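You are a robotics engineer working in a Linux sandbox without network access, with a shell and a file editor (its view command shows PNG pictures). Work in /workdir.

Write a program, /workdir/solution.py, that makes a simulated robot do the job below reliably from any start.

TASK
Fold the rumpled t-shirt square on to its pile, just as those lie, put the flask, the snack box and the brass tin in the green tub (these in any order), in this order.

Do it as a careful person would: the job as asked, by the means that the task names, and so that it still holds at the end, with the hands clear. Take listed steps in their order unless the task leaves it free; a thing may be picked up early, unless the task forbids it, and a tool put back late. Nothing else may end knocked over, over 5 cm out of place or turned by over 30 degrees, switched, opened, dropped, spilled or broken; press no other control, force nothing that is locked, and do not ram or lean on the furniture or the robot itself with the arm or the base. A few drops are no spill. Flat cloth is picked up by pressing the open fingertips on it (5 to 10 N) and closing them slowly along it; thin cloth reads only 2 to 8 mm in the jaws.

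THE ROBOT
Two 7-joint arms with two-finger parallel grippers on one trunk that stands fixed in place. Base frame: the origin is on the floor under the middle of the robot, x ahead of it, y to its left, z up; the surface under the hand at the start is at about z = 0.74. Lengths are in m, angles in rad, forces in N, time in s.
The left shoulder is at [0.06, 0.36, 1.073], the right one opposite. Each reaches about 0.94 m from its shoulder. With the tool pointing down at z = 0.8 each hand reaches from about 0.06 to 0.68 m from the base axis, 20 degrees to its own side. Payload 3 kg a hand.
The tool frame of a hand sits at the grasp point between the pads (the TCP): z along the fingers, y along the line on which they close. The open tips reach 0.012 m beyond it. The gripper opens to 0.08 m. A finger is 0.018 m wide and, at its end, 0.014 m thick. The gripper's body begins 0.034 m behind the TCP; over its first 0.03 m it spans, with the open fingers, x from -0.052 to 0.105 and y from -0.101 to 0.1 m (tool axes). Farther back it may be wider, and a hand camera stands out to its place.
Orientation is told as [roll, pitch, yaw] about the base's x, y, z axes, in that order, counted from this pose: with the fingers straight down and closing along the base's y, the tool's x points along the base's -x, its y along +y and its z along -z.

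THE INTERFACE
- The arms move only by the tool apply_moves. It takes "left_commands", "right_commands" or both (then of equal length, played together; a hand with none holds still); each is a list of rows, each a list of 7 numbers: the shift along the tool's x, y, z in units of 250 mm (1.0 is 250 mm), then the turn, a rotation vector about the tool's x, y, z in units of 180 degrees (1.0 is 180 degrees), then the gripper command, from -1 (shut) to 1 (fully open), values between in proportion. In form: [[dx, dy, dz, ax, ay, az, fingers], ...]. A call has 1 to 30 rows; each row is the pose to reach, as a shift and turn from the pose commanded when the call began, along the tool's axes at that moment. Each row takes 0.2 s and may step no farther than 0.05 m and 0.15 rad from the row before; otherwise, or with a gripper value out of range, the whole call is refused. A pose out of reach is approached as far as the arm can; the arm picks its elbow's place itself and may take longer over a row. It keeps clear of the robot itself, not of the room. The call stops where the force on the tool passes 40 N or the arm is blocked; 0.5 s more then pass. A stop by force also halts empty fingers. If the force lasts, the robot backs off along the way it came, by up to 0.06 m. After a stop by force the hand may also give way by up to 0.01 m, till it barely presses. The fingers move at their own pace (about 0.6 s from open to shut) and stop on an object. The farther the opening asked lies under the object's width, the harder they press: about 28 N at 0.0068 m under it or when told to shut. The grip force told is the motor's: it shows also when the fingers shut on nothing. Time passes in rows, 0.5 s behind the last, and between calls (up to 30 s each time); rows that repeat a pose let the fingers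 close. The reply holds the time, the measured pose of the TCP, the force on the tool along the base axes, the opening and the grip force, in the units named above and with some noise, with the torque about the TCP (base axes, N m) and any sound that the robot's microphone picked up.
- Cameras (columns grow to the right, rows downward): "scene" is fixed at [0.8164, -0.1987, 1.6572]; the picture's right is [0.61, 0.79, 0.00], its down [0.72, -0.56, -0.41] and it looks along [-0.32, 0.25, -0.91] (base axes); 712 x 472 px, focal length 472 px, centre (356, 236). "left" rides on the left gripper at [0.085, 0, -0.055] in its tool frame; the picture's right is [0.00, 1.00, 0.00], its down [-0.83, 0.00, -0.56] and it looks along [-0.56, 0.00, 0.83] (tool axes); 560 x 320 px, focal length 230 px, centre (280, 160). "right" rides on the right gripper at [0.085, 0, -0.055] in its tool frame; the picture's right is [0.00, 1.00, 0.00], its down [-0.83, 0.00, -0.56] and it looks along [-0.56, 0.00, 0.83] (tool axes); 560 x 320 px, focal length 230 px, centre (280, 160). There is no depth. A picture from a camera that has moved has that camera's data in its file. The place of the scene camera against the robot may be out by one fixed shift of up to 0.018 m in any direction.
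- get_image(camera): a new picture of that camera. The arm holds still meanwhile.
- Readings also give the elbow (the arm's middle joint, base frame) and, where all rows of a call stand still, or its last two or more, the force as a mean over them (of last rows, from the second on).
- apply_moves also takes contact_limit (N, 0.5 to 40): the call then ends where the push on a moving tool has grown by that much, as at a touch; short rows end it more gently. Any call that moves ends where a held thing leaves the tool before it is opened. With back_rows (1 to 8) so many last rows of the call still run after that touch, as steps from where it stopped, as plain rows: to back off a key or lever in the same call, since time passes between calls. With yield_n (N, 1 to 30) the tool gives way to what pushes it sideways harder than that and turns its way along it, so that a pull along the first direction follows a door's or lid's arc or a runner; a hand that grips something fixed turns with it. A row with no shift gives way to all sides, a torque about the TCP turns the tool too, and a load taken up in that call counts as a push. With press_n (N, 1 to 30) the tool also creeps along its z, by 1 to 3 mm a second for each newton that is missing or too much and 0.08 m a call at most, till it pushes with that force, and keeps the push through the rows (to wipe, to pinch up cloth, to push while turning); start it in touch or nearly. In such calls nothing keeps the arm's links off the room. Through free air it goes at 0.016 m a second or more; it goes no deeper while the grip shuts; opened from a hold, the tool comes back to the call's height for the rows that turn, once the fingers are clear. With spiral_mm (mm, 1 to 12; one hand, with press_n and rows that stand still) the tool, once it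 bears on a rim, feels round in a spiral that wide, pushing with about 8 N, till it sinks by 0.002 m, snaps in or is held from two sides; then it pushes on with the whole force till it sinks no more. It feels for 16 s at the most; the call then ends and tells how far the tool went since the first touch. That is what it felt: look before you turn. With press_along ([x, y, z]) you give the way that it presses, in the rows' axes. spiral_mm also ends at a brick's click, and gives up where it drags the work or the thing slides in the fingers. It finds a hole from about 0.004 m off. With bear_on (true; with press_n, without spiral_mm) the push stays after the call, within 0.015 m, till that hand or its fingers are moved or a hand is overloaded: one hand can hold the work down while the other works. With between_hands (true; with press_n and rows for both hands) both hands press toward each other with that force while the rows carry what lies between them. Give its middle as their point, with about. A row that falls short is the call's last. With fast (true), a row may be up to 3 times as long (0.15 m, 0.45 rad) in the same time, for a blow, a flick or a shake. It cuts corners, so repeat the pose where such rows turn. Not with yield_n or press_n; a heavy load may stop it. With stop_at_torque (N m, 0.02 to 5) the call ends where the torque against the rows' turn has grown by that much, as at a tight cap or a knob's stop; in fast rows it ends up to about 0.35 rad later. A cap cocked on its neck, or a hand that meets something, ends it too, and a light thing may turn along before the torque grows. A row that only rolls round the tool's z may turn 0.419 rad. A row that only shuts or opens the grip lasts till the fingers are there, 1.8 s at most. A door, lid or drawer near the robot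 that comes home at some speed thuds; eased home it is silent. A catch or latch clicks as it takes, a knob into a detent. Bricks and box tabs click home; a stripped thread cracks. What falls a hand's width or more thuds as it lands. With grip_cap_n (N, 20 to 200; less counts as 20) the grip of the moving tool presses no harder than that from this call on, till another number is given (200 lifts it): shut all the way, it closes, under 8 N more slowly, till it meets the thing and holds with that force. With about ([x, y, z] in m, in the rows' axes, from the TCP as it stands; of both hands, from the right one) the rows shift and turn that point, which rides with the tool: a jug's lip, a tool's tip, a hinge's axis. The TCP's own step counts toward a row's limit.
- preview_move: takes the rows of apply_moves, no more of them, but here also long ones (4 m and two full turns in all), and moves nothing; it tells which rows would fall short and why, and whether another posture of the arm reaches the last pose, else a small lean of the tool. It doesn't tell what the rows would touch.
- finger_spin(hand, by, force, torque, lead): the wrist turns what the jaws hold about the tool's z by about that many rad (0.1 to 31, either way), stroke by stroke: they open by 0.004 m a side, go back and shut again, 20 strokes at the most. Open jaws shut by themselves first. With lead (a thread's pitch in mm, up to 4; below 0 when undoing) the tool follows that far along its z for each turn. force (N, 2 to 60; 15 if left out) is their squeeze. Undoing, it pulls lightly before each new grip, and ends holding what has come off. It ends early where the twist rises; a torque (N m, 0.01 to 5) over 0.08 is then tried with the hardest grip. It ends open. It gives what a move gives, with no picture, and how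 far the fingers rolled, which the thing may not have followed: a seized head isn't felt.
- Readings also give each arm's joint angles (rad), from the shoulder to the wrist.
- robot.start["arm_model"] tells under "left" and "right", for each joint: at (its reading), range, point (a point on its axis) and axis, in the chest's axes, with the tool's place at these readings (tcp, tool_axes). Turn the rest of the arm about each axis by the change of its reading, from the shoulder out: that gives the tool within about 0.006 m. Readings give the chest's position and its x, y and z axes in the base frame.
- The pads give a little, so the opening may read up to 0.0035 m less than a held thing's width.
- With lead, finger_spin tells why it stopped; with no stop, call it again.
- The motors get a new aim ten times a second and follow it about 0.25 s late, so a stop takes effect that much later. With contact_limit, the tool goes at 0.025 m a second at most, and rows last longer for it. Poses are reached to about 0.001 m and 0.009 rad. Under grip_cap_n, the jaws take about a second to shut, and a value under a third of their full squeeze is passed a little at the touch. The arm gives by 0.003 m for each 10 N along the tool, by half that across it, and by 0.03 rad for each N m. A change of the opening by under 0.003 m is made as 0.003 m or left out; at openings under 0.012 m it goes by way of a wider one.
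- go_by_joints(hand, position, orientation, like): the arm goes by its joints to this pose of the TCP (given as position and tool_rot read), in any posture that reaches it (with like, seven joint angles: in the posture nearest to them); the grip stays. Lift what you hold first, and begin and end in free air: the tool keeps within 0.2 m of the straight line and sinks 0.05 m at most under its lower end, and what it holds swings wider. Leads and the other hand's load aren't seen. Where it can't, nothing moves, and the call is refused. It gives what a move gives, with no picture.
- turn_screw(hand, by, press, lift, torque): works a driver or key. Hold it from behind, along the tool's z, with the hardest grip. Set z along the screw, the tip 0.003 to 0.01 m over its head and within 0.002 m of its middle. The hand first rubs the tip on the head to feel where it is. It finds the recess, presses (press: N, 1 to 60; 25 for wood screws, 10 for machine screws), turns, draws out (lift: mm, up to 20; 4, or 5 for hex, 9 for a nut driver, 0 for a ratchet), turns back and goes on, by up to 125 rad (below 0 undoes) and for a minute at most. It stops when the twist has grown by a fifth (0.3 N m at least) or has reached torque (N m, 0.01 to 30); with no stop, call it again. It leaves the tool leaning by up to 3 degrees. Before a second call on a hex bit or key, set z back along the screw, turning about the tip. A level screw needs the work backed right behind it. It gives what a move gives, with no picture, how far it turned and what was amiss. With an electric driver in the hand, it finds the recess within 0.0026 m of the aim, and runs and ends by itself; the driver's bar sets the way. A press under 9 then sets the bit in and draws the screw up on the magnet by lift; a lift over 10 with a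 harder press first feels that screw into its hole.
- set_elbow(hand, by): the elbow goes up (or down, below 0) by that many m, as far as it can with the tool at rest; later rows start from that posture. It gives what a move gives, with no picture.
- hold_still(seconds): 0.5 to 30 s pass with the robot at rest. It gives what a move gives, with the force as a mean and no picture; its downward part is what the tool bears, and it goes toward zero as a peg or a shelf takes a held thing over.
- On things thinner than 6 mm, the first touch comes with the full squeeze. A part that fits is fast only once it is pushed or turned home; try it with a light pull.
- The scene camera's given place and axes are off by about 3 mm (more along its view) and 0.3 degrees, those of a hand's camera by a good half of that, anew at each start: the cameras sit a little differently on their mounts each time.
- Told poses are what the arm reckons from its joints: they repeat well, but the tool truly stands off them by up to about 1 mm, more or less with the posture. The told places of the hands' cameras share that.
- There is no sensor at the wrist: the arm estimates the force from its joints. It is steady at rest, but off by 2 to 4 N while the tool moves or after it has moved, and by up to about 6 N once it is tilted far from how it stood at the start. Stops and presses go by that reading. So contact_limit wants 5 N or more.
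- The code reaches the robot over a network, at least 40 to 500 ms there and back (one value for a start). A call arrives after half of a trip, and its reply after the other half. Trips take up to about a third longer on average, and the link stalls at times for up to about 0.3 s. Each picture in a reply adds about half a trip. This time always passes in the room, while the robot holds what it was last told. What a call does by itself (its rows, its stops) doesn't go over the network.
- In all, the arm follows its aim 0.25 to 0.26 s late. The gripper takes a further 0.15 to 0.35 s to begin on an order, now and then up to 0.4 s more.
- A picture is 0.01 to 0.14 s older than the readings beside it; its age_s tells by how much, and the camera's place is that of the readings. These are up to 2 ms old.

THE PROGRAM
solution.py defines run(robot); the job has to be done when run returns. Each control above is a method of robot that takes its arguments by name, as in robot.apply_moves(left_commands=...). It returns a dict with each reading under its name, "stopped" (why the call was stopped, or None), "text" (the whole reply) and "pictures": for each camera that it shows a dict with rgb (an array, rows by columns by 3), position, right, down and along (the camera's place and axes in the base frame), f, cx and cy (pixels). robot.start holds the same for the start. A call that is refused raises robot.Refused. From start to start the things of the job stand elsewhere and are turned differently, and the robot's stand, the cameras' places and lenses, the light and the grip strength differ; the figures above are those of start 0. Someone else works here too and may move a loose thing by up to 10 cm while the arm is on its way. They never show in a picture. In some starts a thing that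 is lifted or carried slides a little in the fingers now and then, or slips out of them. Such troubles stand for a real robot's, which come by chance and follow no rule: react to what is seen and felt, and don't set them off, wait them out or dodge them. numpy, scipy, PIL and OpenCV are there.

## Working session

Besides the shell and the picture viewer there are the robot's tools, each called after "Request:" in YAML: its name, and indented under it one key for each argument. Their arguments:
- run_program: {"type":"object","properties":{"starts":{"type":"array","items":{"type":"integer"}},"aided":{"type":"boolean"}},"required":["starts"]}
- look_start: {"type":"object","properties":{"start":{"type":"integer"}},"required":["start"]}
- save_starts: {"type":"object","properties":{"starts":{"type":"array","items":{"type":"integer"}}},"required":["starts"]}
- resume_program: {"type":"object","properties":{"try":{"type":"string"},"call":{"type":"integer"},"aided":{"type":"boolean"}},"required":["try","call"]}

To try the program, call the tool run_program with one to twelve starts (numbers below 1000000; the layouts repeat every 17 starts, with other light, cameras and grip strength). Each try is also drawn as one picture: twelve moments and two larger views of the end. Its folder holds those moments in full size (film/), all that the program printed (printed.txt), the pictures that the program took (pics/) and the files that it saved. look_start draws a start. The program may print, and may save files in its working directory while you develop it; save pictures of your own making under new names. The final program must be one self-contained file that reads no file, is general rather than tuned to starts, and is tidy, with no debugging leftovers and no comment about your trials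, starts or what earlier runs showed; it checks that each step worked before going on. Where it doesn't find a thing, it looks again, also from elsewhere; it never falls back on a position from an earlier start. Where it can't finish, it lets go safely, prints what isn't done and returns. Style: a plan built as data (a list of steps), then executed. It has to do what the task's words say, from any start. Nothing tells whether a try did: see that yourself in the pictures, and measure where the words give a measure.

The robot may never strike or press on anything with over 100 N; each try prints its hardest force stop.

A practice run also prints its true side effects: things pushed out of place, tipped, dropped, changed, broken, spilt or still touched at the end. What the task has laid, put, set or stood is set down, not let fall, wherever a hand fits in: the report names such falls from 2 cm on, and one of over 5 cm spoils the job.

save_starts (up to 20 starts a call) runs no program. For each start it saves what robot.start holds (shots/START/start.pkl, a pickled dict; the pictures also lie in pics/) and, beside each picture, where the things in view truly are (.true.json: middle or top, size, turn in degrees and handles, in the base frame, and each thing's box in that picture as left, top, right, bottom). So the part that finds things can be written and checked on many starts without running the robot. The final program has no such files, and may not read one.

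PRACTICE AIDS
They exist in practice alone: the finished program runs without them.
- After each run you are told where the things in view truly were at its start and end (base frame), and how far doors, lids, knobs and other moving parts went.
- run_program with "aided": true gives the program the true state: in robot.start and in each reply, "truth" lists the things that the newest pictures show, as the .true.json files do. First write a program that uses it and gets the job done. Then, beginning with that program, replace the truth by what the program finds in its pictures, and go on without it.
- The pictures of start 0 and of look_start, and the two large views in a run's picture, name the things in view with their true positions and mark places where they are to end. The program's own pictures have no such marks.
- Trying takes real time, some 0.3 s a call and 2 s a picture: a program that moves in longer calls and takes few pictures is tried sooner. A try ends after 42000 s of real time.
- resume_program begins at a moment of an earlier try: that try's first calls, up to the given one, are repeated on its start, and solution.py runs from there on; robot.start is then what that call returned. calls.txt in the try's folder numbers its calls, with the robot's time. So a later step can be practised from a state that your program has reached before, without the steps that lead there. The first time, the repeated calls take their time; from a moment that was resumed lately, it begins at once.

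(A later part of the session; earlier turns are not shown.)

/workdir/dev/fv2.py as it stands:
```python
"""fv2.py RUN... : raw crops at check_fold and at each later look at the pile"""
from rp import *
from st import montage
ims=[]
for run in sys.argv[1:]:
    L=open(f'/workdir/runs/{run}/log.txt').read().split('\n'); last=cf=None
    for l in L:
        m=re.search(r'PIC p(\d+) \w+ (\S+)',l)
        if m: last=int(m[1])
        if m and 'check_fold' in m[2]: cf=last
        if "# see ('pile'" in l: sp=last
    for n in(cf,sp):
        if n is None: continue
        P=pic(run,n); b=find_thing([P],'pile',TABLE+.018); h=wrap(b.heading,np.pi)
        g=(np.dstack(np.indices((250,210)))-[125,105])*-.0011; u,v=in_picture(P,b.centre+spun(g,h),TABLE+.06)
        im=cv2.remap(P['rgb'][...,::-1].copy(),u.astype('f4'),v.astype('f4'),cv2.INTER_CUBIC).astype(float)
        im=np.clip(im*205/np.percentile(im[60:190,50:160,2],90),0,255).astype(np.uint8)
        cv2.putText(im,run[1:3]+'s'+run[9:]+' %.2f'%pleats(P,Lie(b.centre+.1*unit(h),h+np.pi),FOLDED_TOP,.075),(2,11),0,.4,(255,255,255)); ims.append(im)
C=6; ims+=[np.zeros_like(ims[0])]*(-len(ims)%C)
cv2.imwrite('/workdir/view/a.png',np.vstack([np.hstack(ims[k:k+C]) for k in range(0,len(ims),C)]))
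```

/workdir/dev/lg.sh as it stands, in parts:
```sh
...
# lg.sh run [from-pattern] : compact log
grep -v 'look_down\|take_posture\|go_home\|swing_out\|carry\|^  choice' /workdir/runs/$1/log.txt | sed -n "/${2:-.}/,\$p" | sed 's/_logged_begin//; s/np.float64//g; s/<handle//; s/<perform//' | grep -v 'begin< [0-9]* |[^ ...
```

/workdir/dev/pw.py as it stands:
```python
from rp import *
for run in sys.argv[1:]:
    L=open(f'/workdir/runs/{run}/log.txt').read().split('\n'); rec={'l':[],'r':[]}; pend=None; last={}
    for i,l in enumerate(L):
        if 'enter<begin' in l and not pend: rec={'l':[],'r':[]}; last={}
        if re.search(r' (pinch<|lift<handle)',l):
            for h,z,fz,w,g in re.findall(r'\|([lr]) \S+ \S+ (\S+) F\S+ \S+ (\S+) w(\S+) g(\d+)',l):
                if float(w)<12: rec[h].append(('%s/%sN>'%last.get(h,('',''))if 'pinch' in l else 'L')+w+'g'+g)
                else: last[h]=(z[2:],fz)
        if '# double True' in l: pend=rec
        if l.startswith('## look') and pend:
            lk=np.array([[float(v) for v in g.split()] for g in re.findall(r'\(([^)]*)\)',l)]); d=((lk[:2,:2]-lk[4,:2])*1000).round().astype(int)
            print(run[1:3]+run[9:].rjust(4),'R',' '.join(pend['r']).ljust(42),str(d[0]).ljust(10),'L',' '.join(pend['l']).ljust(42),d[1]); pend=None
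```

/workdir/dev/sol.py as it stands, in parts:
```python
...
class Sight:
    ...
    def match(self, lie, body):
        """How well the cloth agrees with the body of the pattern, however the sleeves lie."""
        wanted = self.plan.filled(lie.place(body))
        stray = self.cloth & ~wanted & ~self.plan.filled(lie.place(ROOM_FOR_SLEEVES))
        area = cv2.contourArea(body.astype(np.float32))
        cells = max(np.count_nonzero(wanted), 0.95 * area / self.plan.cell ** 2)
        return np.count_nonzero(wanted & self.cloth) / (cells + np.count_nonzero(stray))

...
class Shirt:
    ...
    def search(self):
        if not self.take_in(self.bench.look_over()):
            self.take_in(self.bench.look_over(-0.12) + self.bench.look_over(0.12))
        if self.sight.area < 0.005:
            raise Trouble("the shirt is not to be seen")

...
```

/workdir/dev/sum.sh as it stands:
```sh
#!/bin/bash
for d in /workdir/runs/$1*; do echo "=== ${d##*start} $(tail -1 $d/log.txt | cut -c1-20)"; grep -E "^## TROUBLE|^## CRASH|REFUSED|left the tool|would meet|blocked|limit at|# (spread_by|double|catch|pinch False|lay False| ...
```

Request:
run_program:
  starts: [216,217,218,219,220,221,222,223,224,225,226,227]
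  aided: true

```text
start 216: the program ran to its end; ended at 857 s after 374 calls; force stops 0; side effects: none; picture: runs/031_start216/film.png
truly, at the start (base frame, m): yellow t-shirt middle [0.482, -0.397, 0.766], its own corners (two of the hem, then the upper outer ends) [[0.498, -0.408, 0.741], [0.478, -0.344, 0.741], [0.465, -0.304, 0.745], [0.53, -0.484, 0.741]], the middle of its top edge [0.509, -0.285, 0.741], 24% lying open; flask middle [0.326, -0.249, 0.807], turned 26.0 degrees; school basket top [0.435, 0.178, 0.745], turned 36.0 degrees; snack box middle [0.544, -0.064, 0.758], turned 108.0 degrees; brass tin middle [0.364, -0.154, 0.762], turned 177.0 degrees; folded yellow t-shirt middle [0.491, -0.705, 0.771], turned -89.0 degrees; folded yellow t-shirt middle [0.49, -0.713, 0.75], turned -91.0 degrees; green tub middle [0.435, 0.178, 0.765], turned 36.0 degrees
truly, at the end (base frame, m): yellow t-shirt middle [0.482, -0.701, 0.797], its own corners (two of the hem, then the upper outer ends) [[0.583, -0.67, 0.783], [0.563, -0.703, 0.783], [0.509, -0.646, 0.782], [0.507, -0.732, 0.797]], the middle of its top edge [0.597, -0.703, 0.792], 27% lying open; flask middle [0.489, 0.156, 0.812], turned 67.0 degrees; school basket top [0.433, 0.177, 0.745], turned 36.0 degrees; snack box middle [0.436, 0.222, 0.763], turned 126.0 degrees; brass tin middle [0.418, 0.123, 0.767], turned 100.0 degrees; green tub middle [0.433, 0.177, 0.765], turned 36.0 degrees; folded yellow t-shirt middle [0.485, -0.701, 0.771], turned -89.0 degrees

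start 217: the program ran to its end; ended at 921 s after 373 calls; force stops 0; side effects: none; picture: runs/031_start217/film.png
truly, at the start (base frame, m): yellow t-shirt middle [0.545, -0.273, 0.766], its own corners (two of the hem, then the upper outer ends) [[0.559, -0.285, 0.741], [0.548, -0.219, 0.741], [0.541, -0.178, 0.745], [0.58, -0.365, 0.741]], the middle of its top edge [0.586, -0.165, 0.741], 24% lying open; flask middle [0.521, -0.096, 0.807], turned -171.0 degrees; school basket top [0.504, 0.211, 0.745], turned -28.0 degrees; snack box middle [0.35, -0.061, 0.758], turned 126.0 degrees; brass tin middle [0.695, 0.068, 0.762], turned -139.0 degrees; green tub middle [0.504, 0.211, 0.765], turned -28.0 degrees; folded yellow t-shirt middle [0.491, -0.605, 0.771], turned -89.0 degrees; folded yellow t-shirt middle [0.49, -0.613, 0.75], turned -91.0 degrees
truly, at the end (base frame, m): yellow t-shirt middle [0.486, -0.604, 0.796], its own corners (two of the hem, then the upper outer ends) [[0.583, -0.591, 0.783], [0.582, -0.635, 0.783], [0.499, -0.57, 0.782], [0.526, -0.614, 0.794]], the middle of its top edge [0.595, -0.601, 0.786], 27% lying open; flask middle [0.501, 0.273, 0.812], turned -170.0 degrees; school basket top [0.508, 0.21, 0.745], turned -28.0 degrees; snack box middle [0.466, 0.195, 0.763], turned 62.0 degrees; brass tin middle [0.56, 0.223, 0.767], turned -138.0 degrees; green tub middle [0.508, 0.21, 0.765], turned -28.0 degrees; folded yellow t-shirt middle [0.493, -0.598, 0.771], turned -90.0 degrees; folded yellow t-shirt middle [0.494, -0.603, 0.75], turned -92.0 degrees

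start 218: the program ran to its end; ended at 981 s after 432 calls; force stops 0; side effects: none; picture: runs/031_start218/film.png
truly, at the start (base frame, m): yellow t-shirt middle [0.495, -0.291, 0.766], its own corners (two of the hem, then the upper outer ends) [[0.512, -0.299, 0.741], [0.48, -0.24, 0.741], [0.46, -0.203, 0.745], [0.558, -0.367, 0.741]], the middle of its top edge [0.498, -0.176, 0.741], 24% lying open; flask middle [0.366, 0.088, 0.807], turned -38.0 degrees; school basket top [0.536, 0.027, 0.745], turned -178.0 degrees; snack box middle [0.443, 0.259, 0.758], turned -164.0 degrees; brass tin middle [0.727, 0.161, 0.762], turned -166.0 degrees; green tub middle [0.536, 0.027, 0.765], turned -178.0 degrees
truly, at the end (base frame, m): yellow t-shirt middle [0.524, -0.597, 0.795], its own corners (two of the hem, then the upper outer ends) [[0.63, -0.587, 0.785], [0.624, -0.615, 0.783], [0.545, -0.553, 0.783], [0.534, -0.644, 0.799]], the middle of its top edge [0.617, -0.583, 0.806], 27% lying open; flask middle [0.575, -0.027, 0.812], turned -42.0 degrees; school basket top [0.538, 0.026, 0.745], turned -178.0 degrees; snack box middle [0.566, 0.059, 0.763], turned -88.0 degrees; brass tin middle [0.493, -0.01, 0.767], turned -165.0 degrees; folded yellow t-shirt middle [0.528, -0.599, 0.771], turned -89.0 degrees; folded yellow t-shirt middle [0.53, -0.602, 0.75], turned -91.0 degrees; green tub middle [0.538, 0.026, 0.765], turned -178.0 degrees

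start 219: the program ran to its end; ended at 1532 s after 667 calls; force stops 0; side effects: none; picture: runs/031_start219/film.png
truly, at the start (base frame, m): yellow t-shirt middle [0.472, -0.487, 0.766], its own corners (two of the hem, then the upper outer ends) [[0.49, -0.492, 0.741], [0.453, -0.437, 0.741], [0.429, -0.402, 0.745], [0.542, -0.557, 0.741]], the middle of its top edge [0.466, -0.372, 0.741], 24% lying open; flask middle [0.409, 0.043, 0.807], turned 23.0 degrees; school basket top [0.643, -0.147, 0.745], turned -67.0 degrees; snack box middle [0.319, -0.224, 0.758], turned -173.0 degrees; brass tin middle [0.758, 0.016, 0.762], turned 85.0 degrees; green tub middle [0.643, -0.147, 0.765], turned -67.0 degrees
truly, at the end (base frame, m): yellow t-shirt middle [0.453, -0.085, 0.75], its own corners (two of the hem, then the upper outer ends) [[0.498, 0.056, 0.742], [0.463, 0.103, 0.742], [0.575, -0.11, 0.743], [0.458, -0.125, 0.771]], the middle of its top edge [0.452, -0.195, 0.769], 42% lying open; flask middle [0.841, -0.414, 0.812], turned 23.0 degrees; snack box middle [0.757, -0.418, 0.763], turned 0.0 degrees; green tub middle [0.792, -0.447, 0.765], turned -90.0 degrees
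Not done: fold the shirt on to the pile (time limit)
Not done: put the tub back (the shirt lies where the tub stood)

start 220: the program ran to its end; ended at 885 s after 363 calls; force stops 0; side effects: none; picture: runs/031_start220/film.png
truly, at the start (base frame, m): yellow t-shirt middle [0.568, -0.167, 0.766], its own corners (two of the hem, then the upper outer ends) [[0.582, -0.179, 0.741], [0.569, -0.113, 0.741], [0.56, -0.072, 0.745], [0.606, -0.258, 0.741]], the middle of its top edge [0.605, -0.058, 0.741], 24% lying open; flask middle [0.465, 0.322, 0.807], turned -146.0 degrees; school basket top [0.609, 0.123, 0.745], turned 22.0 degrees; snack box middle [0.414, 0.128, 0.758], turned -132.0 degrees; brass tin middle [0.815, 0.121, 0.762], turned -67.0 degrees; green tub middle [0.609, 0.123, 0.765], turned 22.0 degrees; folded yellow t-shirt middle [0.591, -0.555, 0.771], turned -89.0 degrees; folded yellow t-shirt middle [0.59, -0.564, 0.75], turned -91.0 degrees
truly, at the end (base frame, m): yellow t-shirt middle [0.584, -0.554, 0.797], its own corners (two of the hem, then the upper outer ends) [[0.677, -0.554, 0.783], [0.669, -0.581, 0.783], [0.597, -0.513, 0.783], [0.617, -0.574, 0.798]], the middle of its top edge [0.692, -0.546, 0.79], 26% lying open; flask middle [0.665, 0.089, 0.812], turned -150.0 degrees; school basket top [0.612, 0.122, 0.745], turned 22.0 degrees; snack box middle [0.625, 0.165, 0.763], turned 113.0 degrees; brass tin middle [0.581, 0.071, 0.767], turned -78.0 degrees; folded yellow t-shirt middle [0.594, -0.551, 0.771], turned -90.0 degrees; folded yellow t-shirt middle [0.595, -0.555, 0.75], turned -92.0 degrees; green tub middle [0.612, 0.122, 0.765], turned 22.0 degrees

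start 221: the program ran to its end; ended at 940 s after 390 calls; force stops 1, the hardest at 40 N; side effects: none; picture: runs/031_start221/film.png
truly, at the start (base frame, m): yellow t-shirt middle [0.65, -0.336, 0.766], its own corners (two of the hem, then the upper outer ends) [[0.665, -0.347, 0.741], [0.648, -0.282, 0.741], [0.637, -0.241, 0.745], [0.693, -0.424, 0.741]], the middle of its top edge [0.681, -0.225, 0.741], 24% lying open; flask middle [0.537, 0.175, 0.807], turned 142.0 degrees; school basket top [0.685, 0.001, 0.745], turned -160.0 degrees; snack box middle [0.515, 0.029, 0.758], turned 6.0 degrees; brass tin middle [0.657, 0.203, 0.762], turned 45.0 degrees; green tub middle [0.685, 0.001, 0.765], turned -160.0 degrees
truly, at the end (base frame, m): yellow t-shirt middle [0.682, -0.654, 0.795], its own corners (two of the hem, then the upper outer ends) [[0.788, -0.628, 0.783], [0.77, -0.656, 0.783], [0.702, -0.603, 0.783], [0.708, -0.699, 0.791]], the middle of its top edge [0.793, -0.65, 0.792], 26% lying open; flask middle [0.741, -0.032, 0.812], turned 140.0 degrees; school basket top [0.691, 0.002, 0.745], turned -160.0 degrees; snack box middle [0.709, 0.045, 0.763], turned -70.0 degrees; brass tin middle [0.664, -0.044, 0.767], turned 160.0 degrees; folded yellow t-shirt middle [0.696, -0.649, 0.771], turned -90.0 degrees

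start 222: the program ran to its end; ended at 849 s after 370 calls; force stops 0; side effects: none; picture: runs/031_start222/film.png
truly, at the start (base frame, m): yellow t-shirt middle [0.707, -0.273, 0.766], its own corners (two of the hem, then the upper outer ends) [[0.725, -0.279, 0.741], [0.688, -0.223, 0.741], [0.665, -0.188, 0.745], [0.776, -0.343, 0.741]], the middle of its top edge [0.701, -0.158, 0.741], 24% lying open; flask middle [0.471, 0.152, 0.807], turned -46.0 degrees; school basket top [0.67, 0.167, 0.745], turned 174.0 degrees; snack box middle [0.59, -0.054, 0.758], turned 79.0 degrees; brass tin middle [0.853, 0.014, 0.762], turned -51.0 degrees; green tub middle [0.67, 0.167, 0.765], turned 174.0 degrees; folded yellow t-shirt middle [0.641, -0.605, 0.771], turned -89.0 degrees; folded yellow t-shirt middle [0.64, -0.614, 0.75], turned -91.0 degrees
truly, at the end (base frame, m): yellow t-shirt middle [0.631, -0.602, 0.795], its own corners (two of the hem, then the upper outer ends) [[0.719, -0.585, 0.783], [0.705, -0.605, 0.783], [0.657, -0.545, 0.783], [0.632, -0.631, 0.79]], the middle of its top edge [0.745, -0.598, 0.783], 28% lying open; flask middle [0.646, 0.227, 0.812], turned 15.0 degrees; school basket top [0.672, 0.172, 0.745], turned 173.0 degrees; snack box middle [0.644, 0.14, 0.763], turned 83.0 degrees; brass tin middle [0.716, 0.203, 0.767], turned -40.0 degrees; folded yellow t-shirt middle [0.646, -0.6, 0.771], turned -89.0 degrees; folded yellow t-shirt middle [0.647, -0.603, 0.75], turned -91.0 degrees

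start 223: the program ran to its end; ended at 916 s after 389 calls; force stops 0; side effects: none; picture: runs/031_start223/film.png
truly, at the start (base frame, m): yellow t-shirt middle [0.476, -0.342, 0.766], its own corners (two of the hem, then the upper outer ends) [[0.493, -0.35, 0.741], [0.464, -0.29, 0.741], [0.445, -0.252, 0.745], [0.535, -0.421, 0.741]], the middle of its top edge [0.486, -0.227, 0.741], 24% lying open; flask middle [0.313, 0.033, 0.807], turned -108.0 degrees; school basket top [0.509, -0.042, 0.745], turned 68.0 degrees; snack box middle [0.309, -0.107, 0.758], turned 75.0 degrees; brass tin middle [0.814, -0.009, 0.762], turned 2.0 degrees; green tub middle [0.509, -0.042, 0.765], turned 68.0 degrees; folded yellow t-shirt middle [0.491, -0.655, 0.771], turned -89.0 degrees
truly, at the end (base frame, m): yellow t-shirt middle [0.48, -0.654, 0.795], its own corners (two of the hem, then the upper outer ends) [[0.563, -0.634, 0.783], [0.567, -0.668, 0.783], [0.514, -0.609, 0.784], [0.508, -0.678, 0.803]], the middle of its top edge [0.591, -0.65, 0.783], 27% lying open; flask middle [0.569, -0.026, 0.812], turned -140.0 degrees; school basket top [0.507, -0.04, 0.745], turned 68.0 degrees; snack box middle [0.488, -0.002, 0.763], turned 159.0 degrees; brass tin middle [0.527, -0.095, 0.767], turned -92.0 degrees; folded yellow t-shirt middle [0.489, -0.649, 0.771], turned -89.0 degrees; green tub middle [0.507, -0.04, 0.765], turned 68.0 degrees; folded yellow t-shirt middle [0.491, -0.652, 0.75], turned -91.0 degrees

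start 224: the program ran to its end; ended at 918 s after 369 calls; force stops 0; side effects: none; picture: runs/031_start224/film.png
truly, at the start (base frame, m): yellow t-shirt middle [0.62, -0.268, 0.766], its own corners (two of the hem, then the upper outer ends) [[0.638, -0.271, 0.741], [0.592, -0.222, 0.741], [0.563, -0.192, 0.745], [0.701, -0.325, 0.741]], the middle of its top edge [0.594, -0.156, 0.741], 24% lying open; flask middle [0.406, 0.26, 0.807], turned 123.0 degrees; school basket top [0.557, 0.04, 0.745], turned -177.0 degrees; snack box middle [0.401, 0.111, 0.758], turned 69.0 degrees; brass tin middle [0.749, -0.051, 0.762], turned -110.0 degrees; green tub middle [0.557, 0.04, 0.765], turned -177.0 degrees
truly, at the end (base frame, m): yellow t-shirt middle [0.527, -0.601, 0.795], its own corners (two of the hem, then the upper outer ends) [[0.615, -0.577, 0.783], [0.619, -0.616, 0.783], [0.55, -0.551, 0.783], [0.549, -0.637, 0.799]], the middle of its top edge [0.639, -0.602, 0.788], 27% lying open; flask middle [0.602, -0.006, 0.812], turned 126.0 degrees; school basket top [0.562, 0.04, 0.745], turned -177.0 degrees; snack box middle [0.592, 0.079, 0.763], turned 93.0 degrees; brass tin middle [0.522, 0.002, 0.767], turned -142.0 degrees; folded yellow t-shirt middle [0.537, -0.598, 0.771], turned -90.0 degrees; folded yellow t-shirt middle [0.539, -0.602, 0.75], turned -92.0 degrees; green tub middle [0.562, 0.04, 0.765], turned -177.0 degrees

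start 225: the program ran to its end; ended at 912 s after 380 calls; force stops 0; side effects: none; picture: runs/031_start225/film.png
truly, at the start (base frame, m): yellow t-shirt middle [0.66, -0.171, 0.766], its own corners (two of the hem, then the upper outer ends) [[0.675, -0.182, 0.741], [0.66, -0.117, 0.741], [0.65, -0.076, 0.745], [0.7, -0.261, 0.741]], the middle of its top edge [0.695, -0.061, 0.741], 24% lying open; flask middle [0.504, 0.239, 0.807], turned -168.0 degrees; school basket top [0.721, 0.122, 0.745], turned 68.0 degrees; snack box middle [0.529, -0.001, 0.758], turned -23.0 degrees; brass tin middle [0.896, 0.083, 0.762], turned 16.0 degrees; folded yellow t-shirt middle [0.691, -0.555, 0.771], turned -89.0 degrees; folded yellow t-shirt middle [0.69, -0.564, 0.75], turned -91.0 degrees; green tub middle [0.721, 0.122, 0.765], turned 68.0 degrees
truly, at the end (base frame, m): yellow t-shirt middle [0.682, -0.547, 0.794], its own corners (two of the hem, then the upper outer ends) [[0.784, -0.526, 0.783], [0.765, -0.557, 0.783], [0.701, -0.498, 0.783], [0.713, -0.578, 0.798]], the middle of its top edge [0.796, -0.542, 0.784], 27% lying open; flask middle [0.781, 0.133, 0.812], turned -167.0 degrees; school basket top [0.721, 0.12, 0.745], turned 69.0 degrees; snack box middle [0.699, 0.158, 0.763], turned -22.0 degrees; brass tin middle [0.738, 0.065, 0.767], turned 40.0 degrees; folded yellow t-shirt middle [0.691, -0.546, 0.771], turned -90.0 degrees; folded yellow t-shirt middle [0.692, -0.55, 0.75], turned -92.0 degrees; green tub middle [0.721, 0.12, 0.765], turned 69.0 degrees

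start 226: the program ran to its end; ended at 865 s after 398 calls; force stops 0; side effects: none; picture: runs/031_start226/film.png
truly, at the start (base frame, m): yellow t-shirt middle [0.497, -0.245, 0.766], its own corners (two of the hem, then the upper outer ends) [[0.515, -0.251, 0.741], [0.479, -0.194, 0.741], [0.456, -0.159, 0.745], [0.565, -0.317, 0.741]], the middle of its top edge [0.493, -0.13, 0.741], 24% lying open; flask middle [0.333, 0.144, 0.807], turned 19.0 degrees; school basket top [0.487, 0.232, 0.745], turned 4.0 degrees; snack box middle [0.389, -0.044, 0.758], turned -123.0 degrees; brass tin middle [0.733, -0.047, 0.762], turned -88.0 degrees; green tub middle [0.487, 0.232, 0.765], turned 4.0 degrees; folded yellow t-shirt middle [0.491, -0.555, 0.771], turned -89.0 degrees; folded yellow t-shirt middle [0.49, -0.563, 0.75], turned -91.0 degrees
truly, at the end (base frame, m): yellow t-shirt middle [0.487, -0.551, 0.796], its own corners (two of the hem, then the upper outer ends) [[0.577, -0.536, 0.783], [0.569, -0.559, 0.783], [0.51, -0.5, 0.782], [0.506, -0.579, 0.796]], the middle of its top edge [0.598, -0.546, 0.789], 26% lying open; flask middle [0.527, 0.183, 0.812], turned 37.0 degrees; school basket top [0.489, 0.229, 0.745], turned 4.0 degrees; snack box middle [0.512, 0.268, 0.763], turned -86.0 degrees; brass tin middle [0.446, 0.189, 0.767], turned 180.0 degrees; green tub middle [0.489, 0.229, 0.765], turned 4.0 degrees; folded yellow t-shirt middle [0.497, -0.55, 0.771], turned -90.0 degrees; folded yellow t-shirt middle [0.499, -0.554, 0.75], turned -92.0 degrees

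start 227: the program ran to its end; ended at 877 s after 367 calls; force stops 0; side effects: none; picture: runs/031_start227/film.png
truly, at the start (base frame, m): yellow t-shirt middle [0.496, -0.408, 0.766], its own corners (two of the hem, then the upper outer ends) [[0.513, -0.417, 0.741], [0.486, -0.355, 0.741], [0.469, -0.317, 0.745], [0.553, -0.489, 0.741]], the middle of its top edge [0.51, -0.294, 0.741], 24% lying open; flask middle [0.439, 0.141, 0.807], turned 67.0 degrees; school basket top [0.547, -0.109, 0.745], turned -69.0 degrees; snack box middle [0.546, 0.118, 0.758], turned 142.0 degrees; brass tin middle [0.836, -0.016, 0.762], turned 65.0 degrees; green tub middle [0.547, -0.109, 0.765], turned -69.0 degrees
truly, at the end (base frame, m): yellow t-shirt middle [0.531, -0.701, 0.796], its own corners (two of the hem, then the upper outer ends) [[0.58, -0.664, 0.792], [0.611, -0.71, 0.783], [0.562, -0.665, 0.785], [0.562, -0.741, 0.797]], the middle of its top edge [0.643, -0.694, 0.782], 28% lying open; flask middle [0.581, -0.058, 0.812], turned 68.0 degrees; school basket top [0.547, -0.109, 0.745], turned -69.0 degrees; snack box middle [0.503, -0.095, 0.763], turned -159.0 degrees; brass tin middle [0.598, -0.138, 0.767], turned -42.0 degrees; green tub middle [0.547, -0.109, 0.765], turned -69.0 degrees; folded yellow t-shirt middle [0.531, -0.699, 0.771], turned -90.0 degrees
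```

```bash
cd /workdir/dev; cat > ev.sh <<'E'
#!/bin/bash
cd /workdir/dev; ./sum.sh $1 | sed -E 's/ carry<bring [0-9]+ \|([lr]) ([0-9. -]+) row [0-9]+ \((left|right) hand\): the held[^;]*/ slip/g' | paste - - | cut -c1-400; R=$(cd ../runs; ls -d $1*); python3 pw.py $R 2>&1 | cut -c1-130; python3 edges.py $R 2>&1 | cut -c1-62; python3 fv2.py $R
E
chmod +x ev.sh; ./ev.sh 031; grep -B3 -A3 -E "40 N|force on the tool pass" ../runs/031_start221/log.txt | cut -c1-200 | head -30
```

```text
=== 216 374 t=856.6/3016 go_	catch;hem;double;
=== 217 373 t=921.3/3101 go_	catch;hem;double;
=== 218 432 t=980.9/3559 go_	catch;sleeves False;catch;sleeves;hem;hem;double;
=== 219 667 t=1531.9/6569 go	catch;sleeves False;catch;sleeves False;catch;sleeves False;catch;hem;catch;hem;catch;sleeves False;catch;hem;catch;hem;catch;hem;catch;sleeves False;catch;sleeves False;catch;## TROUBLE the shirt could not be spread;## STEP take_off_pile;## no time for retry;## STEP take_off_pile;## no time for retry;## TROUBLE the shirt lies where the tub stood;
=== 220 363 t=884.9/3037 go_	catch;hem;double;
=== 221 390 t=939.6/3151 go_	catch;hem;double;t816 carry<bring 30 |r 0.551 -0.470 0.797 row 16 (right hand): the force o;
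=== 222 370 t=848.8/2773 go_	catch;hem;double;
=== 223 389 t=915.7/3067 go_	catch;hem;double;
=== 224 369 t=918.3/3034 go_	catch;hem;double;
=== 225 380 t=912.2/2996 go_	catch;hem;double;
=== 226 398 t=865.3/2970 go_	catch;hem;double;t710 slip;
=== 227 367 t=877.0/3095 go_	catch;hem;double;
31 216 R 755/6.4N>3.1g37 L3.1g36                    [157  18]  L 754/9.5N>3.9g37 L3.5g38                    [-164   18]
31 217 R 755/4.4N>3.6g21 L3.3g20                    [164  17]  L 755/4.8N>2.6g31 755/8.0N>3.3g32 L3.3g31    [-148   12]
31 218 R 755/8.0N>3.0g26 L3.0g26                    [134 -33]  L 755/7.5N>3.4g26 L3.4g26                    [-111   10]
31 220 R 755/6.3N>3.3g42 L3.3g42                    [170  20]  L 755/6.3N>3.3g42 L3.3g42                    [-147   13]
31 221 R 755/5.7N>2.6g32 754/8.3N>3.5g28 L3.2g27    [152  13]  L 754/4.8N>3.8g32 L3.5g32                    [-144    3]
31 222 R 755/5.0N>3.3g36 L3.3g36                    [154  19]  L 755/3.6N>3.3g24 L3.3g24                    [-146   37]
31 223 R 755/6.8N>3.5g26 L3.1g25                    [156  23]  L 755/5.4N>3.9g25 L3.9g25                    [-145   36]
31 224 R 755/5.9N>3.0g44 L3.0g45                    [162  20]  L 755/7.7N>3.5g45 L3.5g45                    [-157    8]
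31 225 R 755/2.8N>3.6g23 L3.6g23                    [160  18]  L 755/4.6N>4.3g23 L4.0g23                    [-136   23]
31 226 R 754/8.0N>4.4g7 L4.2g7                      [155  27]  L 755/3.7N>4.0g21 L3.7g20                    [-156    5]
31 227 R 755/4.3N>3.4g25 L3.4g25                    [115  72]  L 755/2.9N>4.2g25 L3.8g25                    [-156   15]
31 216 L [0, 0, -3] R [-7, -7, -8] ends 7 -3 w ('4.7', '31', '
31 217 L [-4, -6, -9] R [4, 5, 3] ends -3 0 w ('5.9', '11', '7
31 218 L [1, 0, -4] R [-3, -3, -6] ends 9 -11 w ('8.0', '3', '
31 220 L [-3, -4, -9] R [-1, 1, 2] ends -3 0 w ('6.3', '7', '5
31 221 L [-3, -3, -5] R [0, 0, 0] ends -2 5 w ('5.2', '28', '5
31 222 L [-1, -2, -7] R [-5, -4, -4] ends 0 0 w ('5.0', '36', 
31 223 L [-1, -2, -4] R [1, 1, 0] ends 1 -6 w ('6.2', '20', '6
31 224 L [-3, -4, -1] R [-2, -2, -2] ends 1 -6 w ('5.3', '40',
31 225 L [-4, -4, -4] R [-4, -3, -3] ends -1 0 w ('7.6', '3', 
31 226 L [-5, -5, -8] R [-5, -2, -2] ends -1 -2 w ('4.6', '21'
31 227 L [2, 0, -2] R [-3, -4, -5] ends 9 -12 w ('6.1', '19', 
335 t=805.4/3053 aim_again<carry 1 |r 0.506 -0.645 0.879 F-0 -1 2.6 w80.0 g0
336 t=810.5/3055 carry<bring 4 |r 0.506 -0.645 0.768 F1 1 1.9 w80.0 g0
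337 t=812.5/3057 carry<bring 1 |r 0.506 -0.645 0.768 F1 1 2.0 w53.6 g32
338 t=816.2/3060 carry<bring 30 |r 0.551 -0.470 0.797 F1 1 1.6 w53.6 g1 !! ['stopped in row 16 (right hand): the force on the tool passed its limit at 40 N (the readin']
339 t=817.3/3061 carry<bring 1 |r 0.549 -0.470 0.796 F-0 -1 1.7 w0.0 g16 !! ['stopped in row 1 (right hand): the force on the tool changed by as much as was asked; the ']
340 t=818.9/3062 carry<bring 1 |r 0.550 -0.469 0.796 F1 1 1.5 w67.6 g0
341 t=820.2/3063 carry<bring 3 |r 0.550 -0.469 0.906 F1 -1 2.0 w67.6 g0
```

View /workdir/view/a.png

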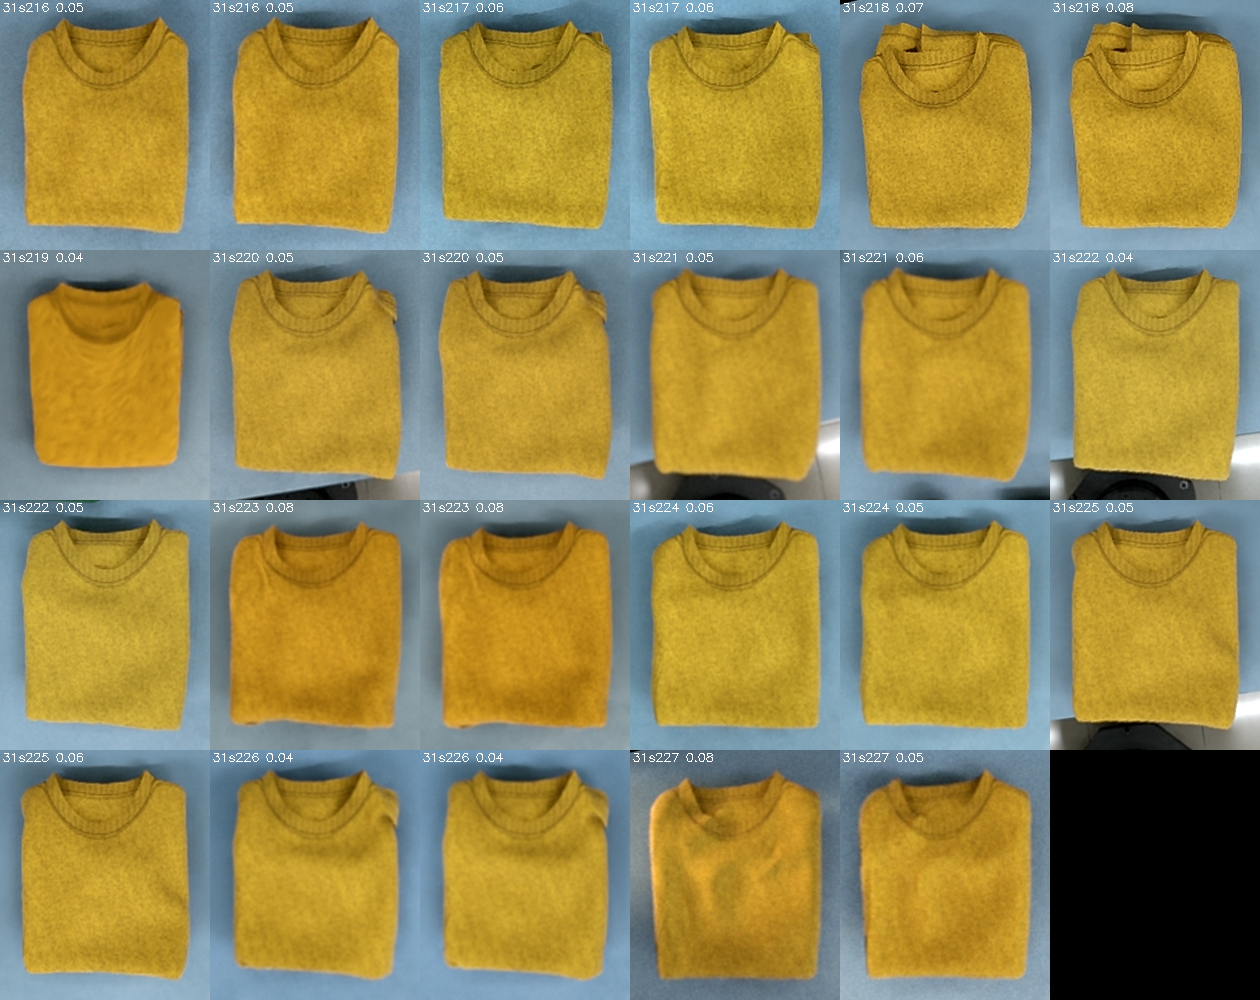

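```bash
cd /workdir/dev; cat looks.py; cat lg.sh; grep -E "^## look|  # " ../runs/031_start219/log.txt | grep -v "see (" | cut -c1-190 | sed 's/np.float64//g' | head -150
```

```text
import sys,re,pickle,numpy as np,cv2
from sol import *
def looks(d):
    out=[];cur=[]
    for l in open(d+'/log.txt'):
        m=re.match(r'\d+ PIC (p\d+) (\w+) (.*)',l)
        if m and m[3].startswith('look_down<look') and 'survey' not in m[3] and 'see' not in m[3]: cur.append(m[1])
        elif cur and (l.startswith('##') or 'pinch' in l or 'see' in l): out.append(cur); cur=[]
    return [[pickle.load(open(f'{d}/{p}.pkl','rb')) for p in c] for c in out],out
def tile(L,tag,lo=(.24,-.38),hi=(.94,.32),cell=.0028):
    m=Map([l[0] for l in L],lo,hi,cell); im=np.stack([m.layer(lambda p:p['rgb'][...,k]) for k in(2,1,0)],-1)
    im=np.clip(im*(130/max(1,im[m.seen].mean()))*.8,0,255).astype(np.uint8)[::-1,::-1].copy()
    t=[t for t in L[-1][1] if t['name']=='yellow t-shirt']
    if t:
        for n,q in zip(['1','2','B','A','n'],t[0]['own_corners']+[t[0]['neck']]):
            c=np.array(m.shape)-m.cells(q[:2]); cv2.putText(im,n,(int(c[1])-3,int(c[0])+3),0,.35,(0,0,255))
    cv2.putText(im,tag,(2,10),0,.35,(255,255,255)); return im
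if __name__=='__main__':
    rows=[]
    for d in sys.argv[2:]:
        d,_,sel=d.partition(':'); LL,N=looks('/workdir/runs/'+d); idx=[int(c) for c in sel] or range(len(LL))
        rows+=[tile(LL[i],f'{d[4:]} #{i} {N[i][0]}') for i in idx if i<len(LL)]
    cols=int(sys.argv[1])
    while len(rows)%cols: rows.append(rows[0]*0)
    cv2.imwrite('/workdir/view/a.png',np.vstack([np.hstack(rows[i:i+cols]) for i in range(0,len(rows),cols)]))
#!/bin/bash
# lg.sh run [from-pattern] : compact log
grep -v 'look_down\|take_posture\|go_home\|swing_out\|carry\|^  choice' /workdir/runs/$1/log.txt | sed -n "/${2:-.}/,\$p" | sed 's/_logged_begin//; s/np.float64//g; s/<handle//; s/<perform//' | grep -v 'begin< [0-9]* |[^|]*$' | cut -c1-${3:-190}
  # collar 0.051 [0.586, -0.749]
  # collar 0.001 [0.401, -0.728]
## look down=True (0.490 -0.492 0.741) (0.453 -0.437 0.741) (0.429 -0.402 0.745) (0.542 -0.557 0.741) (0.466 -0.372 0.741) 0.813
  # fit ('FLAT', [0.615, -0.355], (-2.36), (0.301), 'area 0.036')
  # hem None
  # hem None
  # cuffs [[0.548, -0.582], [0.423, -0.361], [0.386, -0.545], [0.504, -0.375]]
  # pinch True
  # lowest [0.513, -0.105, 1.034] 0.0
  # catch True
  # lay True
## look down=False (0.540 -0.033 0.742) (0.356 0.201 0.752) (0.415 0.192 0.766) (0.371 -0.225 0.741) (0.504 -0.040 0.748) 0.773
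  # fit ('FLAT', [0.497, 0.16], (-2.2), (0.437), 'area 0.052')
  # hem None
  # hem None
  # cuffs [[0.351, -0.229]]
  # spread_by_sleeves False
  # hem None
  # cuffs [[0.351, -0.229]]
  # pinch True
  # lowest [0.479, -0.096, 1.042] 0.0
  # catch True
  # lay True
## look down=False (0.538 -0.034 0.742) (0.382 0.198 0.751) (0.418 0.171 0.768) (0.389 -0.234 0.746) (0.511 -0.058 0.751) 0.78
  # fit ('FLAT', [0.517, 0.141], (-2.2), (0.434), 'area 0.052')
  # hem None
  # hem None
  # cuffs [[0.367, -0.209], [0.376, 0.183], [0.535, -0.037]]
  # spread_by_sleeves False
  # hem None
  # cuffs [[0.367, -0.209], [0.376, 0.183], [0.535, -0.037]]
  # pinch True
  # lowest [0.549, -0.166, 1.048] -1.0
  # catch True
  # lay True
## look down=True (0.585 -0.053 0.774) (0.398 0.180 0.748) (0.641 0.028 0.741) (0.445 -0.217 0.757) (0.453 -0.067 0.742) 0.787
  # fit ('FLAT', [0.311, -0.231], (1.0), (0.487), 'area 0.058')
  # hem None
  # hem None
  # cuffs [[0.447, 0.121], [0.449, -0.247], [0.6, 0.041]]
  # spread_by_sleeves False
  # hem None
  # cuffs [[0.447, 0.121], [0.449, -0.247], [0.6, 0.041]]
  # pinch True
  # lowest [0.602, -0.161, 1.002] -0.0
  # catch True
  # lay True
## look down=True (0.567 -0.157 0.742) (0.492 -0.216 0.745) (0.410 0.012 0.750) (0.562 0.119 0.743) (0.386 0.193 0.775) 0.784
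  # fit ('FLAT', [0.319, 0.165], (-1.01), (0.657), 'area 0.081')
  # hem [[0.39, -0.248], [0.655, -0.094]]
  # pinch True
  # lay True
  # spread_by_hem True
## look down=True (0.777 0.011 0.742) (0.785 -0.084 0.742) (0.510 -0.134 0.745) (0.589 -0.031 0.741) (0.412 0.031 0.750) 0.783
  # fit ('FLAT', [0.423, -0.01], (-0.04), (0.716), 'area 0.090')
  # hem [[0.52, -0.136], [0.813, -0.177]]
  # cuffs []
  # pinch True
  # lowest [0.543, -0.066, 1.028] -1.0
  # catch True
  # lay True
## look down=True (0.579 -0.142 0.742) (0.490 -0.208 0.745) (0.406 0.107 0.760) (0.553 0.117 0.746) (0.358 0.185 0.751) 0.779
  # fit ('FLAT', [0.309, 0.168], (-0.97), (0.657), 'area 0.080')
  # hem [[0.418, -0.247], [0.653, -0.077]]
  # pinch True
  # lay True
  # spread_by_hem True
## look down=True (0.793 0.026 0.742) (0.821 -0.084 0.743) (0.476 -0.040 0.763) (0.578 -0.013 0.741) (0.416 0.025 0.756) 0.794
  # fit ('FLAT', [0.425, -0.001], (-0.07), (0.717), 'area 0.090')
  # hem [[0.478, -0.066], [0.815, -0.169]]
  # cuffs []
  # pinch True
  # lowest [0.596, -0.127, 1.012] -0.0
  # catch True
  # lay True
## look down=False (0.482 0.154 0.745) (0.518 0.128 0.742) (0.499 -0.055 0.767) (0.534 -0.080 0.741) (0.420 -0.251 0.742) 0.78
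  # fit ('FLAT', [0.534, 0.15], (-2.2), (0.488), 'area 0.058')
  # hem None
  # hem None
  # cuffs [[0.392, -0.254], [0.386, 0.151]]
  # spread_by_sleeves False
  # hem None
  # cuffs [[0.392, -0.254], [0.386, 0.151]]
  # pinch True
  # lowest [0.606, -0.091, 0.992] -0.0
  # catch True
  # lay True
## look down=False (0.455 0.160 0.744) (0.534 0.101 0.742) (0.513 -0.080 0.774) (0.574 -0.085 0.746) (0.428 -0.243 0.742) 0.778
  # fit ('FLAT', [0.299, -0.211], (0.98), (0.518), 'area 0.062')
  # hem [[0.609, 0.025], [0.395, 0.215]]
  # pinch True
  # lay True
  # spread_by_hem True
## look down=True (0.817 0.053 0.745) (0.817 -0.046 0.742) (0.581 -0.073 0.741) (0.474 -0.007 0.763) (0.429 -0.065 0.751) 0.779
  # fit ('FLAT', [0.435, -0.031], (0.07), (0.729), 'area 0.092')
  # hem None
  # cuffs []
  # pinch True
  # lowest [0.545, -0.126, 1.034] 0.0
  # catch True
  # lay True
## look down=True (0.572 -0.164 0.743) (0.515 -0.193 0.742) (0.546 0.051 0.741) (0.549 0.094 0.758) (0.430 0.133 0.741) 0.792
  # fit ('FLAT', [0.56, -0.189], (2.2), (0.674), 'area 0.081')
  # hem [[0.418, -0.25], [0.665, -0.081]]
  # pinch True
  # lay True
  # spread_by_hem True
## look down=True (0.823 0.009 0.742) (0.785 -0.056 0.742) (0.588 -0.112 0.741) (0.479 -0.039 0.752) (0.426 -0.088 0.750) 0.781
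  # fit ('FLAT', [0.424, -0.036], (0.03), (0.809), 'area 0.102')
  # hem [[0.806, -0.173], [0.813, 0.131]]
  # cuffs []
  # pinch True
  # lowest [0.497, -0.123, 1.004] 0.0
  # catch True
  # lay True
## look down=True (0.546 0.138 0.745) (0.560 0.123 0.742) (0.571 -0.171 0.741) (0.422 -0.160 0.767) (0.396 -0.270 0.750) 0.799
  # fit ('FLAT', [0.578, 0.121], (-2.22), (0.699), 'area 0.089')
  # hem [[0.677, 0.041], [0.411, 0.199]]
  # pinch True
  # lay True
  # spread_by_hem True
## look down=False (0.813 -0.008 0.745) (0.817 -0.024 0.742) (0.557 -0.003 0.741) (0.493 -0.038 0.747) (0.413 -0.070 0.751) 0.794
  # fit ('FLAT', [0.419, -0.031], (0.04), (0.817), 'area 0.104')
  # hem [[0.807, -0.173], [0.81, 0.141]]
  # cuffs [[0.455, 0.045]]
  # pinch True
  # lowest [0.585, -0.069, 1.052] -0.0
  # catch True
  # lay True
## look down=True (0.482 0.091 0.742) (0.494 0.096 0.742) (0.527 -0.141 0.741) (0.458 -0.122 0.783) (0.498 -0.208 0.743) 0.793
  # fit ('FLAT', [0.292, -0.221], (0.92), (0.521), 'area 0.062')
  # hem None
  # hem None
  # cuffs [[0.347, -0.229]]
  # spread_by_sleeves False
  # hem None
  # cuffs [[0.347, -0.229]]
  # pinch True
  # lowest [0.488, -0.064, 1.02] 1.0
  # catch True
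  # lay True
## look down=True (0.499 0.093 0.742) (0.480 0.128 0.742) (0.587 -0.097 0.743) (0.495 -0.109 0.775) (0.496 -0.176 0.772) 0.793
  # fit ('FLAT', [0.55, -0.19], (2.24), (0.538), 'area 0.064')
  # hem None
  # hem None
  # cuffs [[0.379, -0.235], [0.577, 0.029]]
  # spread_by_sleeves False
  # hem None
  # cuffs [[0.379, -0.235], [0.577, 0.029]]
  # pinch True
```

```bash
cd /workdir/dev; python3 looks.py 6 031_start219
```

```text
(no output)
```

View /workdir/view/a.png

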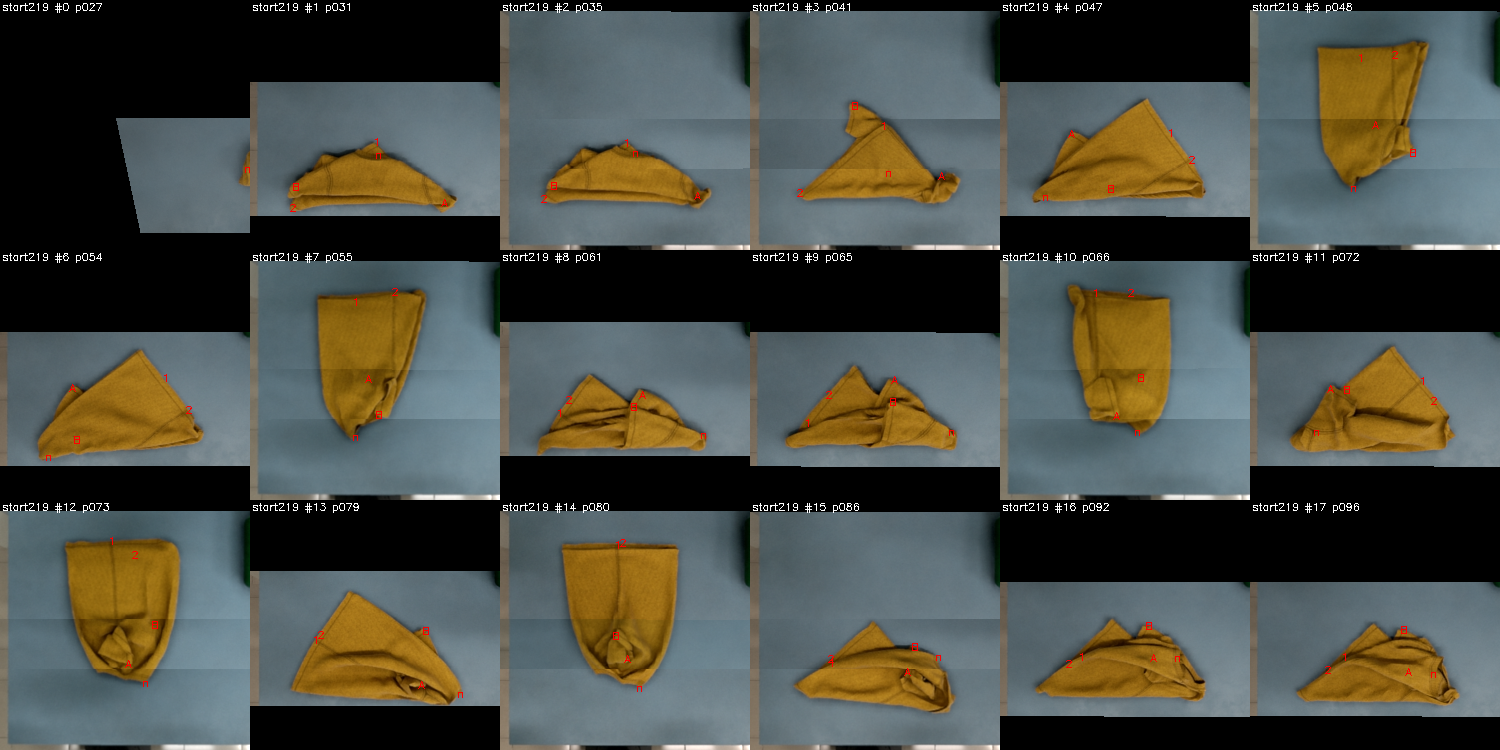

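```bash
cd /workdir/dev; cat > chain.py <<'E'
"""chain.py: for every look of the logged runs: the move made, and what true points were gripped"""
import re,glob,sys,os,pickle,numpy as np
def parse(run):
    L=open(f'/workdir/runs/{run}/log.txt').read().split('\n'); out=[]; cur=[]; S=None
    for l in L:
        m=re.match(r'\d+ PIC p(\d+) (\w+) (.*)',l)
        if m and (m[3].startswith('look_down<look') or 'search' in m[3]) and 'survey' not in m[3] and 'see' not in m[3]: cur.append(int(m[1]))
        if l.startswith('## STEP') and 'spread_and' not in l: S=None
        if l.startswith('## STEP'): step=l[8:]
        if l.startswith('## look'):
            lk=np.array([[float(v) for v in g.split()] for g in re.findall(r'\(([^)]*)\)',l)])
            S=dict(run=run,pics=cur[-2:] if len(cur)<4 else cur[-8:],true=lk,move='',grips=None,match=0,step=step); cur=[]
            if 'spread_and' in step: out.append(S)
        if S is None: continue
        m=re.search(r"fit \('FLAT'.*\(([0-9.]+)\), 'area",l)
        if m: S['match']=float(m[1])
        if ' pinch<' in l or 'lift<' in l:
            g=re.findall(r'\|([lr]) (\S+) (\S+) (\S+)',l)
            if S['grips'] is None and g: S['grips']=np.array([[float(x),float(y)] for _,x,y,_ in g])
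        for k,n in(('# catch','hang'),('spread_by_hem True','hem'),('spread_by_sleeves True','slv'),('# double True','dbl')):
            if k in l: S['move']=n
    return out
def allruns(pat='0[23]*'): return sorted(os.path.basename(os.path.dirname(f)) for f in glob.glob(f'/workdir/runs/{pat}/log.txt'))
if __name__=='__main__':
  for run in allruns():
    if run<'024': continue
    s=[]
    for S in parse(run):
        if not S['move']: s.append('.'); continue
        t=S['true']
        if len(t)<5 or S['grips'] is None: s.append(S['move']); continue
        near=lambda g:(lambda d:'12BAn'[d.argmin()] if d.min()<.06 else '?')(np.hypot(*(t[:,:2]-g).T))
        s.append(S['move']+('' if S['move']=='dbl' else ':'+''.join(near(g) for g in S['grips'])))
    if len(s)>4: print(run[1:3]+run[9:].rjust(4),' '.join(s))
    else: print('.',end='')
E
python3 chain.py
```

```text
.24 137 hang:A hem:21 dbl . hang:? hem:21
.24 140 hang:A hem:21 dbl . hang:?
24 142 hang:A hem:21 dbl . hang:? hem:12
24 144 hang:A hem:21 dbl . hang:n
24 145 hang:A hang:2 slv:AB hem:12 hem:12
..24 149 hang:A hang:A slv:BA hem:21 dbl .
.24 152 hang:A hem:21 dbl . hang:2 hang:A
......26 154 hang:A slv:?A hem:21 dbl .
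.26 157 hang:A hang:A slv:?A hem:21 dbl .
....26 162 hang:A slv:BA hem:21 dbl .
...26 169 hang:A slv:?A hem:21 dbl .
.27 155 hang:A hem:21 dbl hang:1 hang:B hem:A2 hem:12 dbl hem:21 hem:21 dbl .
27 165 hang:A slv:?A hem:21 dbl . hang:1 hang:n hem:21 dbl hang:B slv:?B hem:12 hem:12 dbl
27 166 hang:A hem:21 dbl hang:1 hem:21 dbl .
27 168 hang:A hem:21 dbl . hang:? hang:? hang:1 slv:BA hem:21 dbl .
..27 174 hang:A hang:A hang:A slv:BA hem:21 dbl .
27 175 hang:A slv:?A hem:21 dbl . hang:1 hang:n hang:n slv:2n hang:n hang:1 hem:B1 . hang:1
27 179 hang:A hem:21 dbl hem:21 hang:B hem:12 hem:12 dbl .
27 181 hang:A slv:?A hem:21 dbl .
..30 205 hang:A slv:BA hem:21 dbl .
.30 207 hang:A slv:BA hem:21 dbl .
..30 210 hang:A hang:A hang:A hem:21 dbl .
30 211 hang:A hang:A slv:BA hem:21 dbl .
30 212 hang:A hang:A hem:21 dbl .
30 213 hang:A slv:BA hem:21 dbl .
....31 218 hang:A hang:2 slv:AB hem:12 hem:12 dbl .
31 219 hang:A hang:A hang:A hang:? hem:?? hang:? hem:?? hang:n hang:n hem:1? hang:? hem:?? hang:n hem:?? hang:? hang:? hang:? .
........
```

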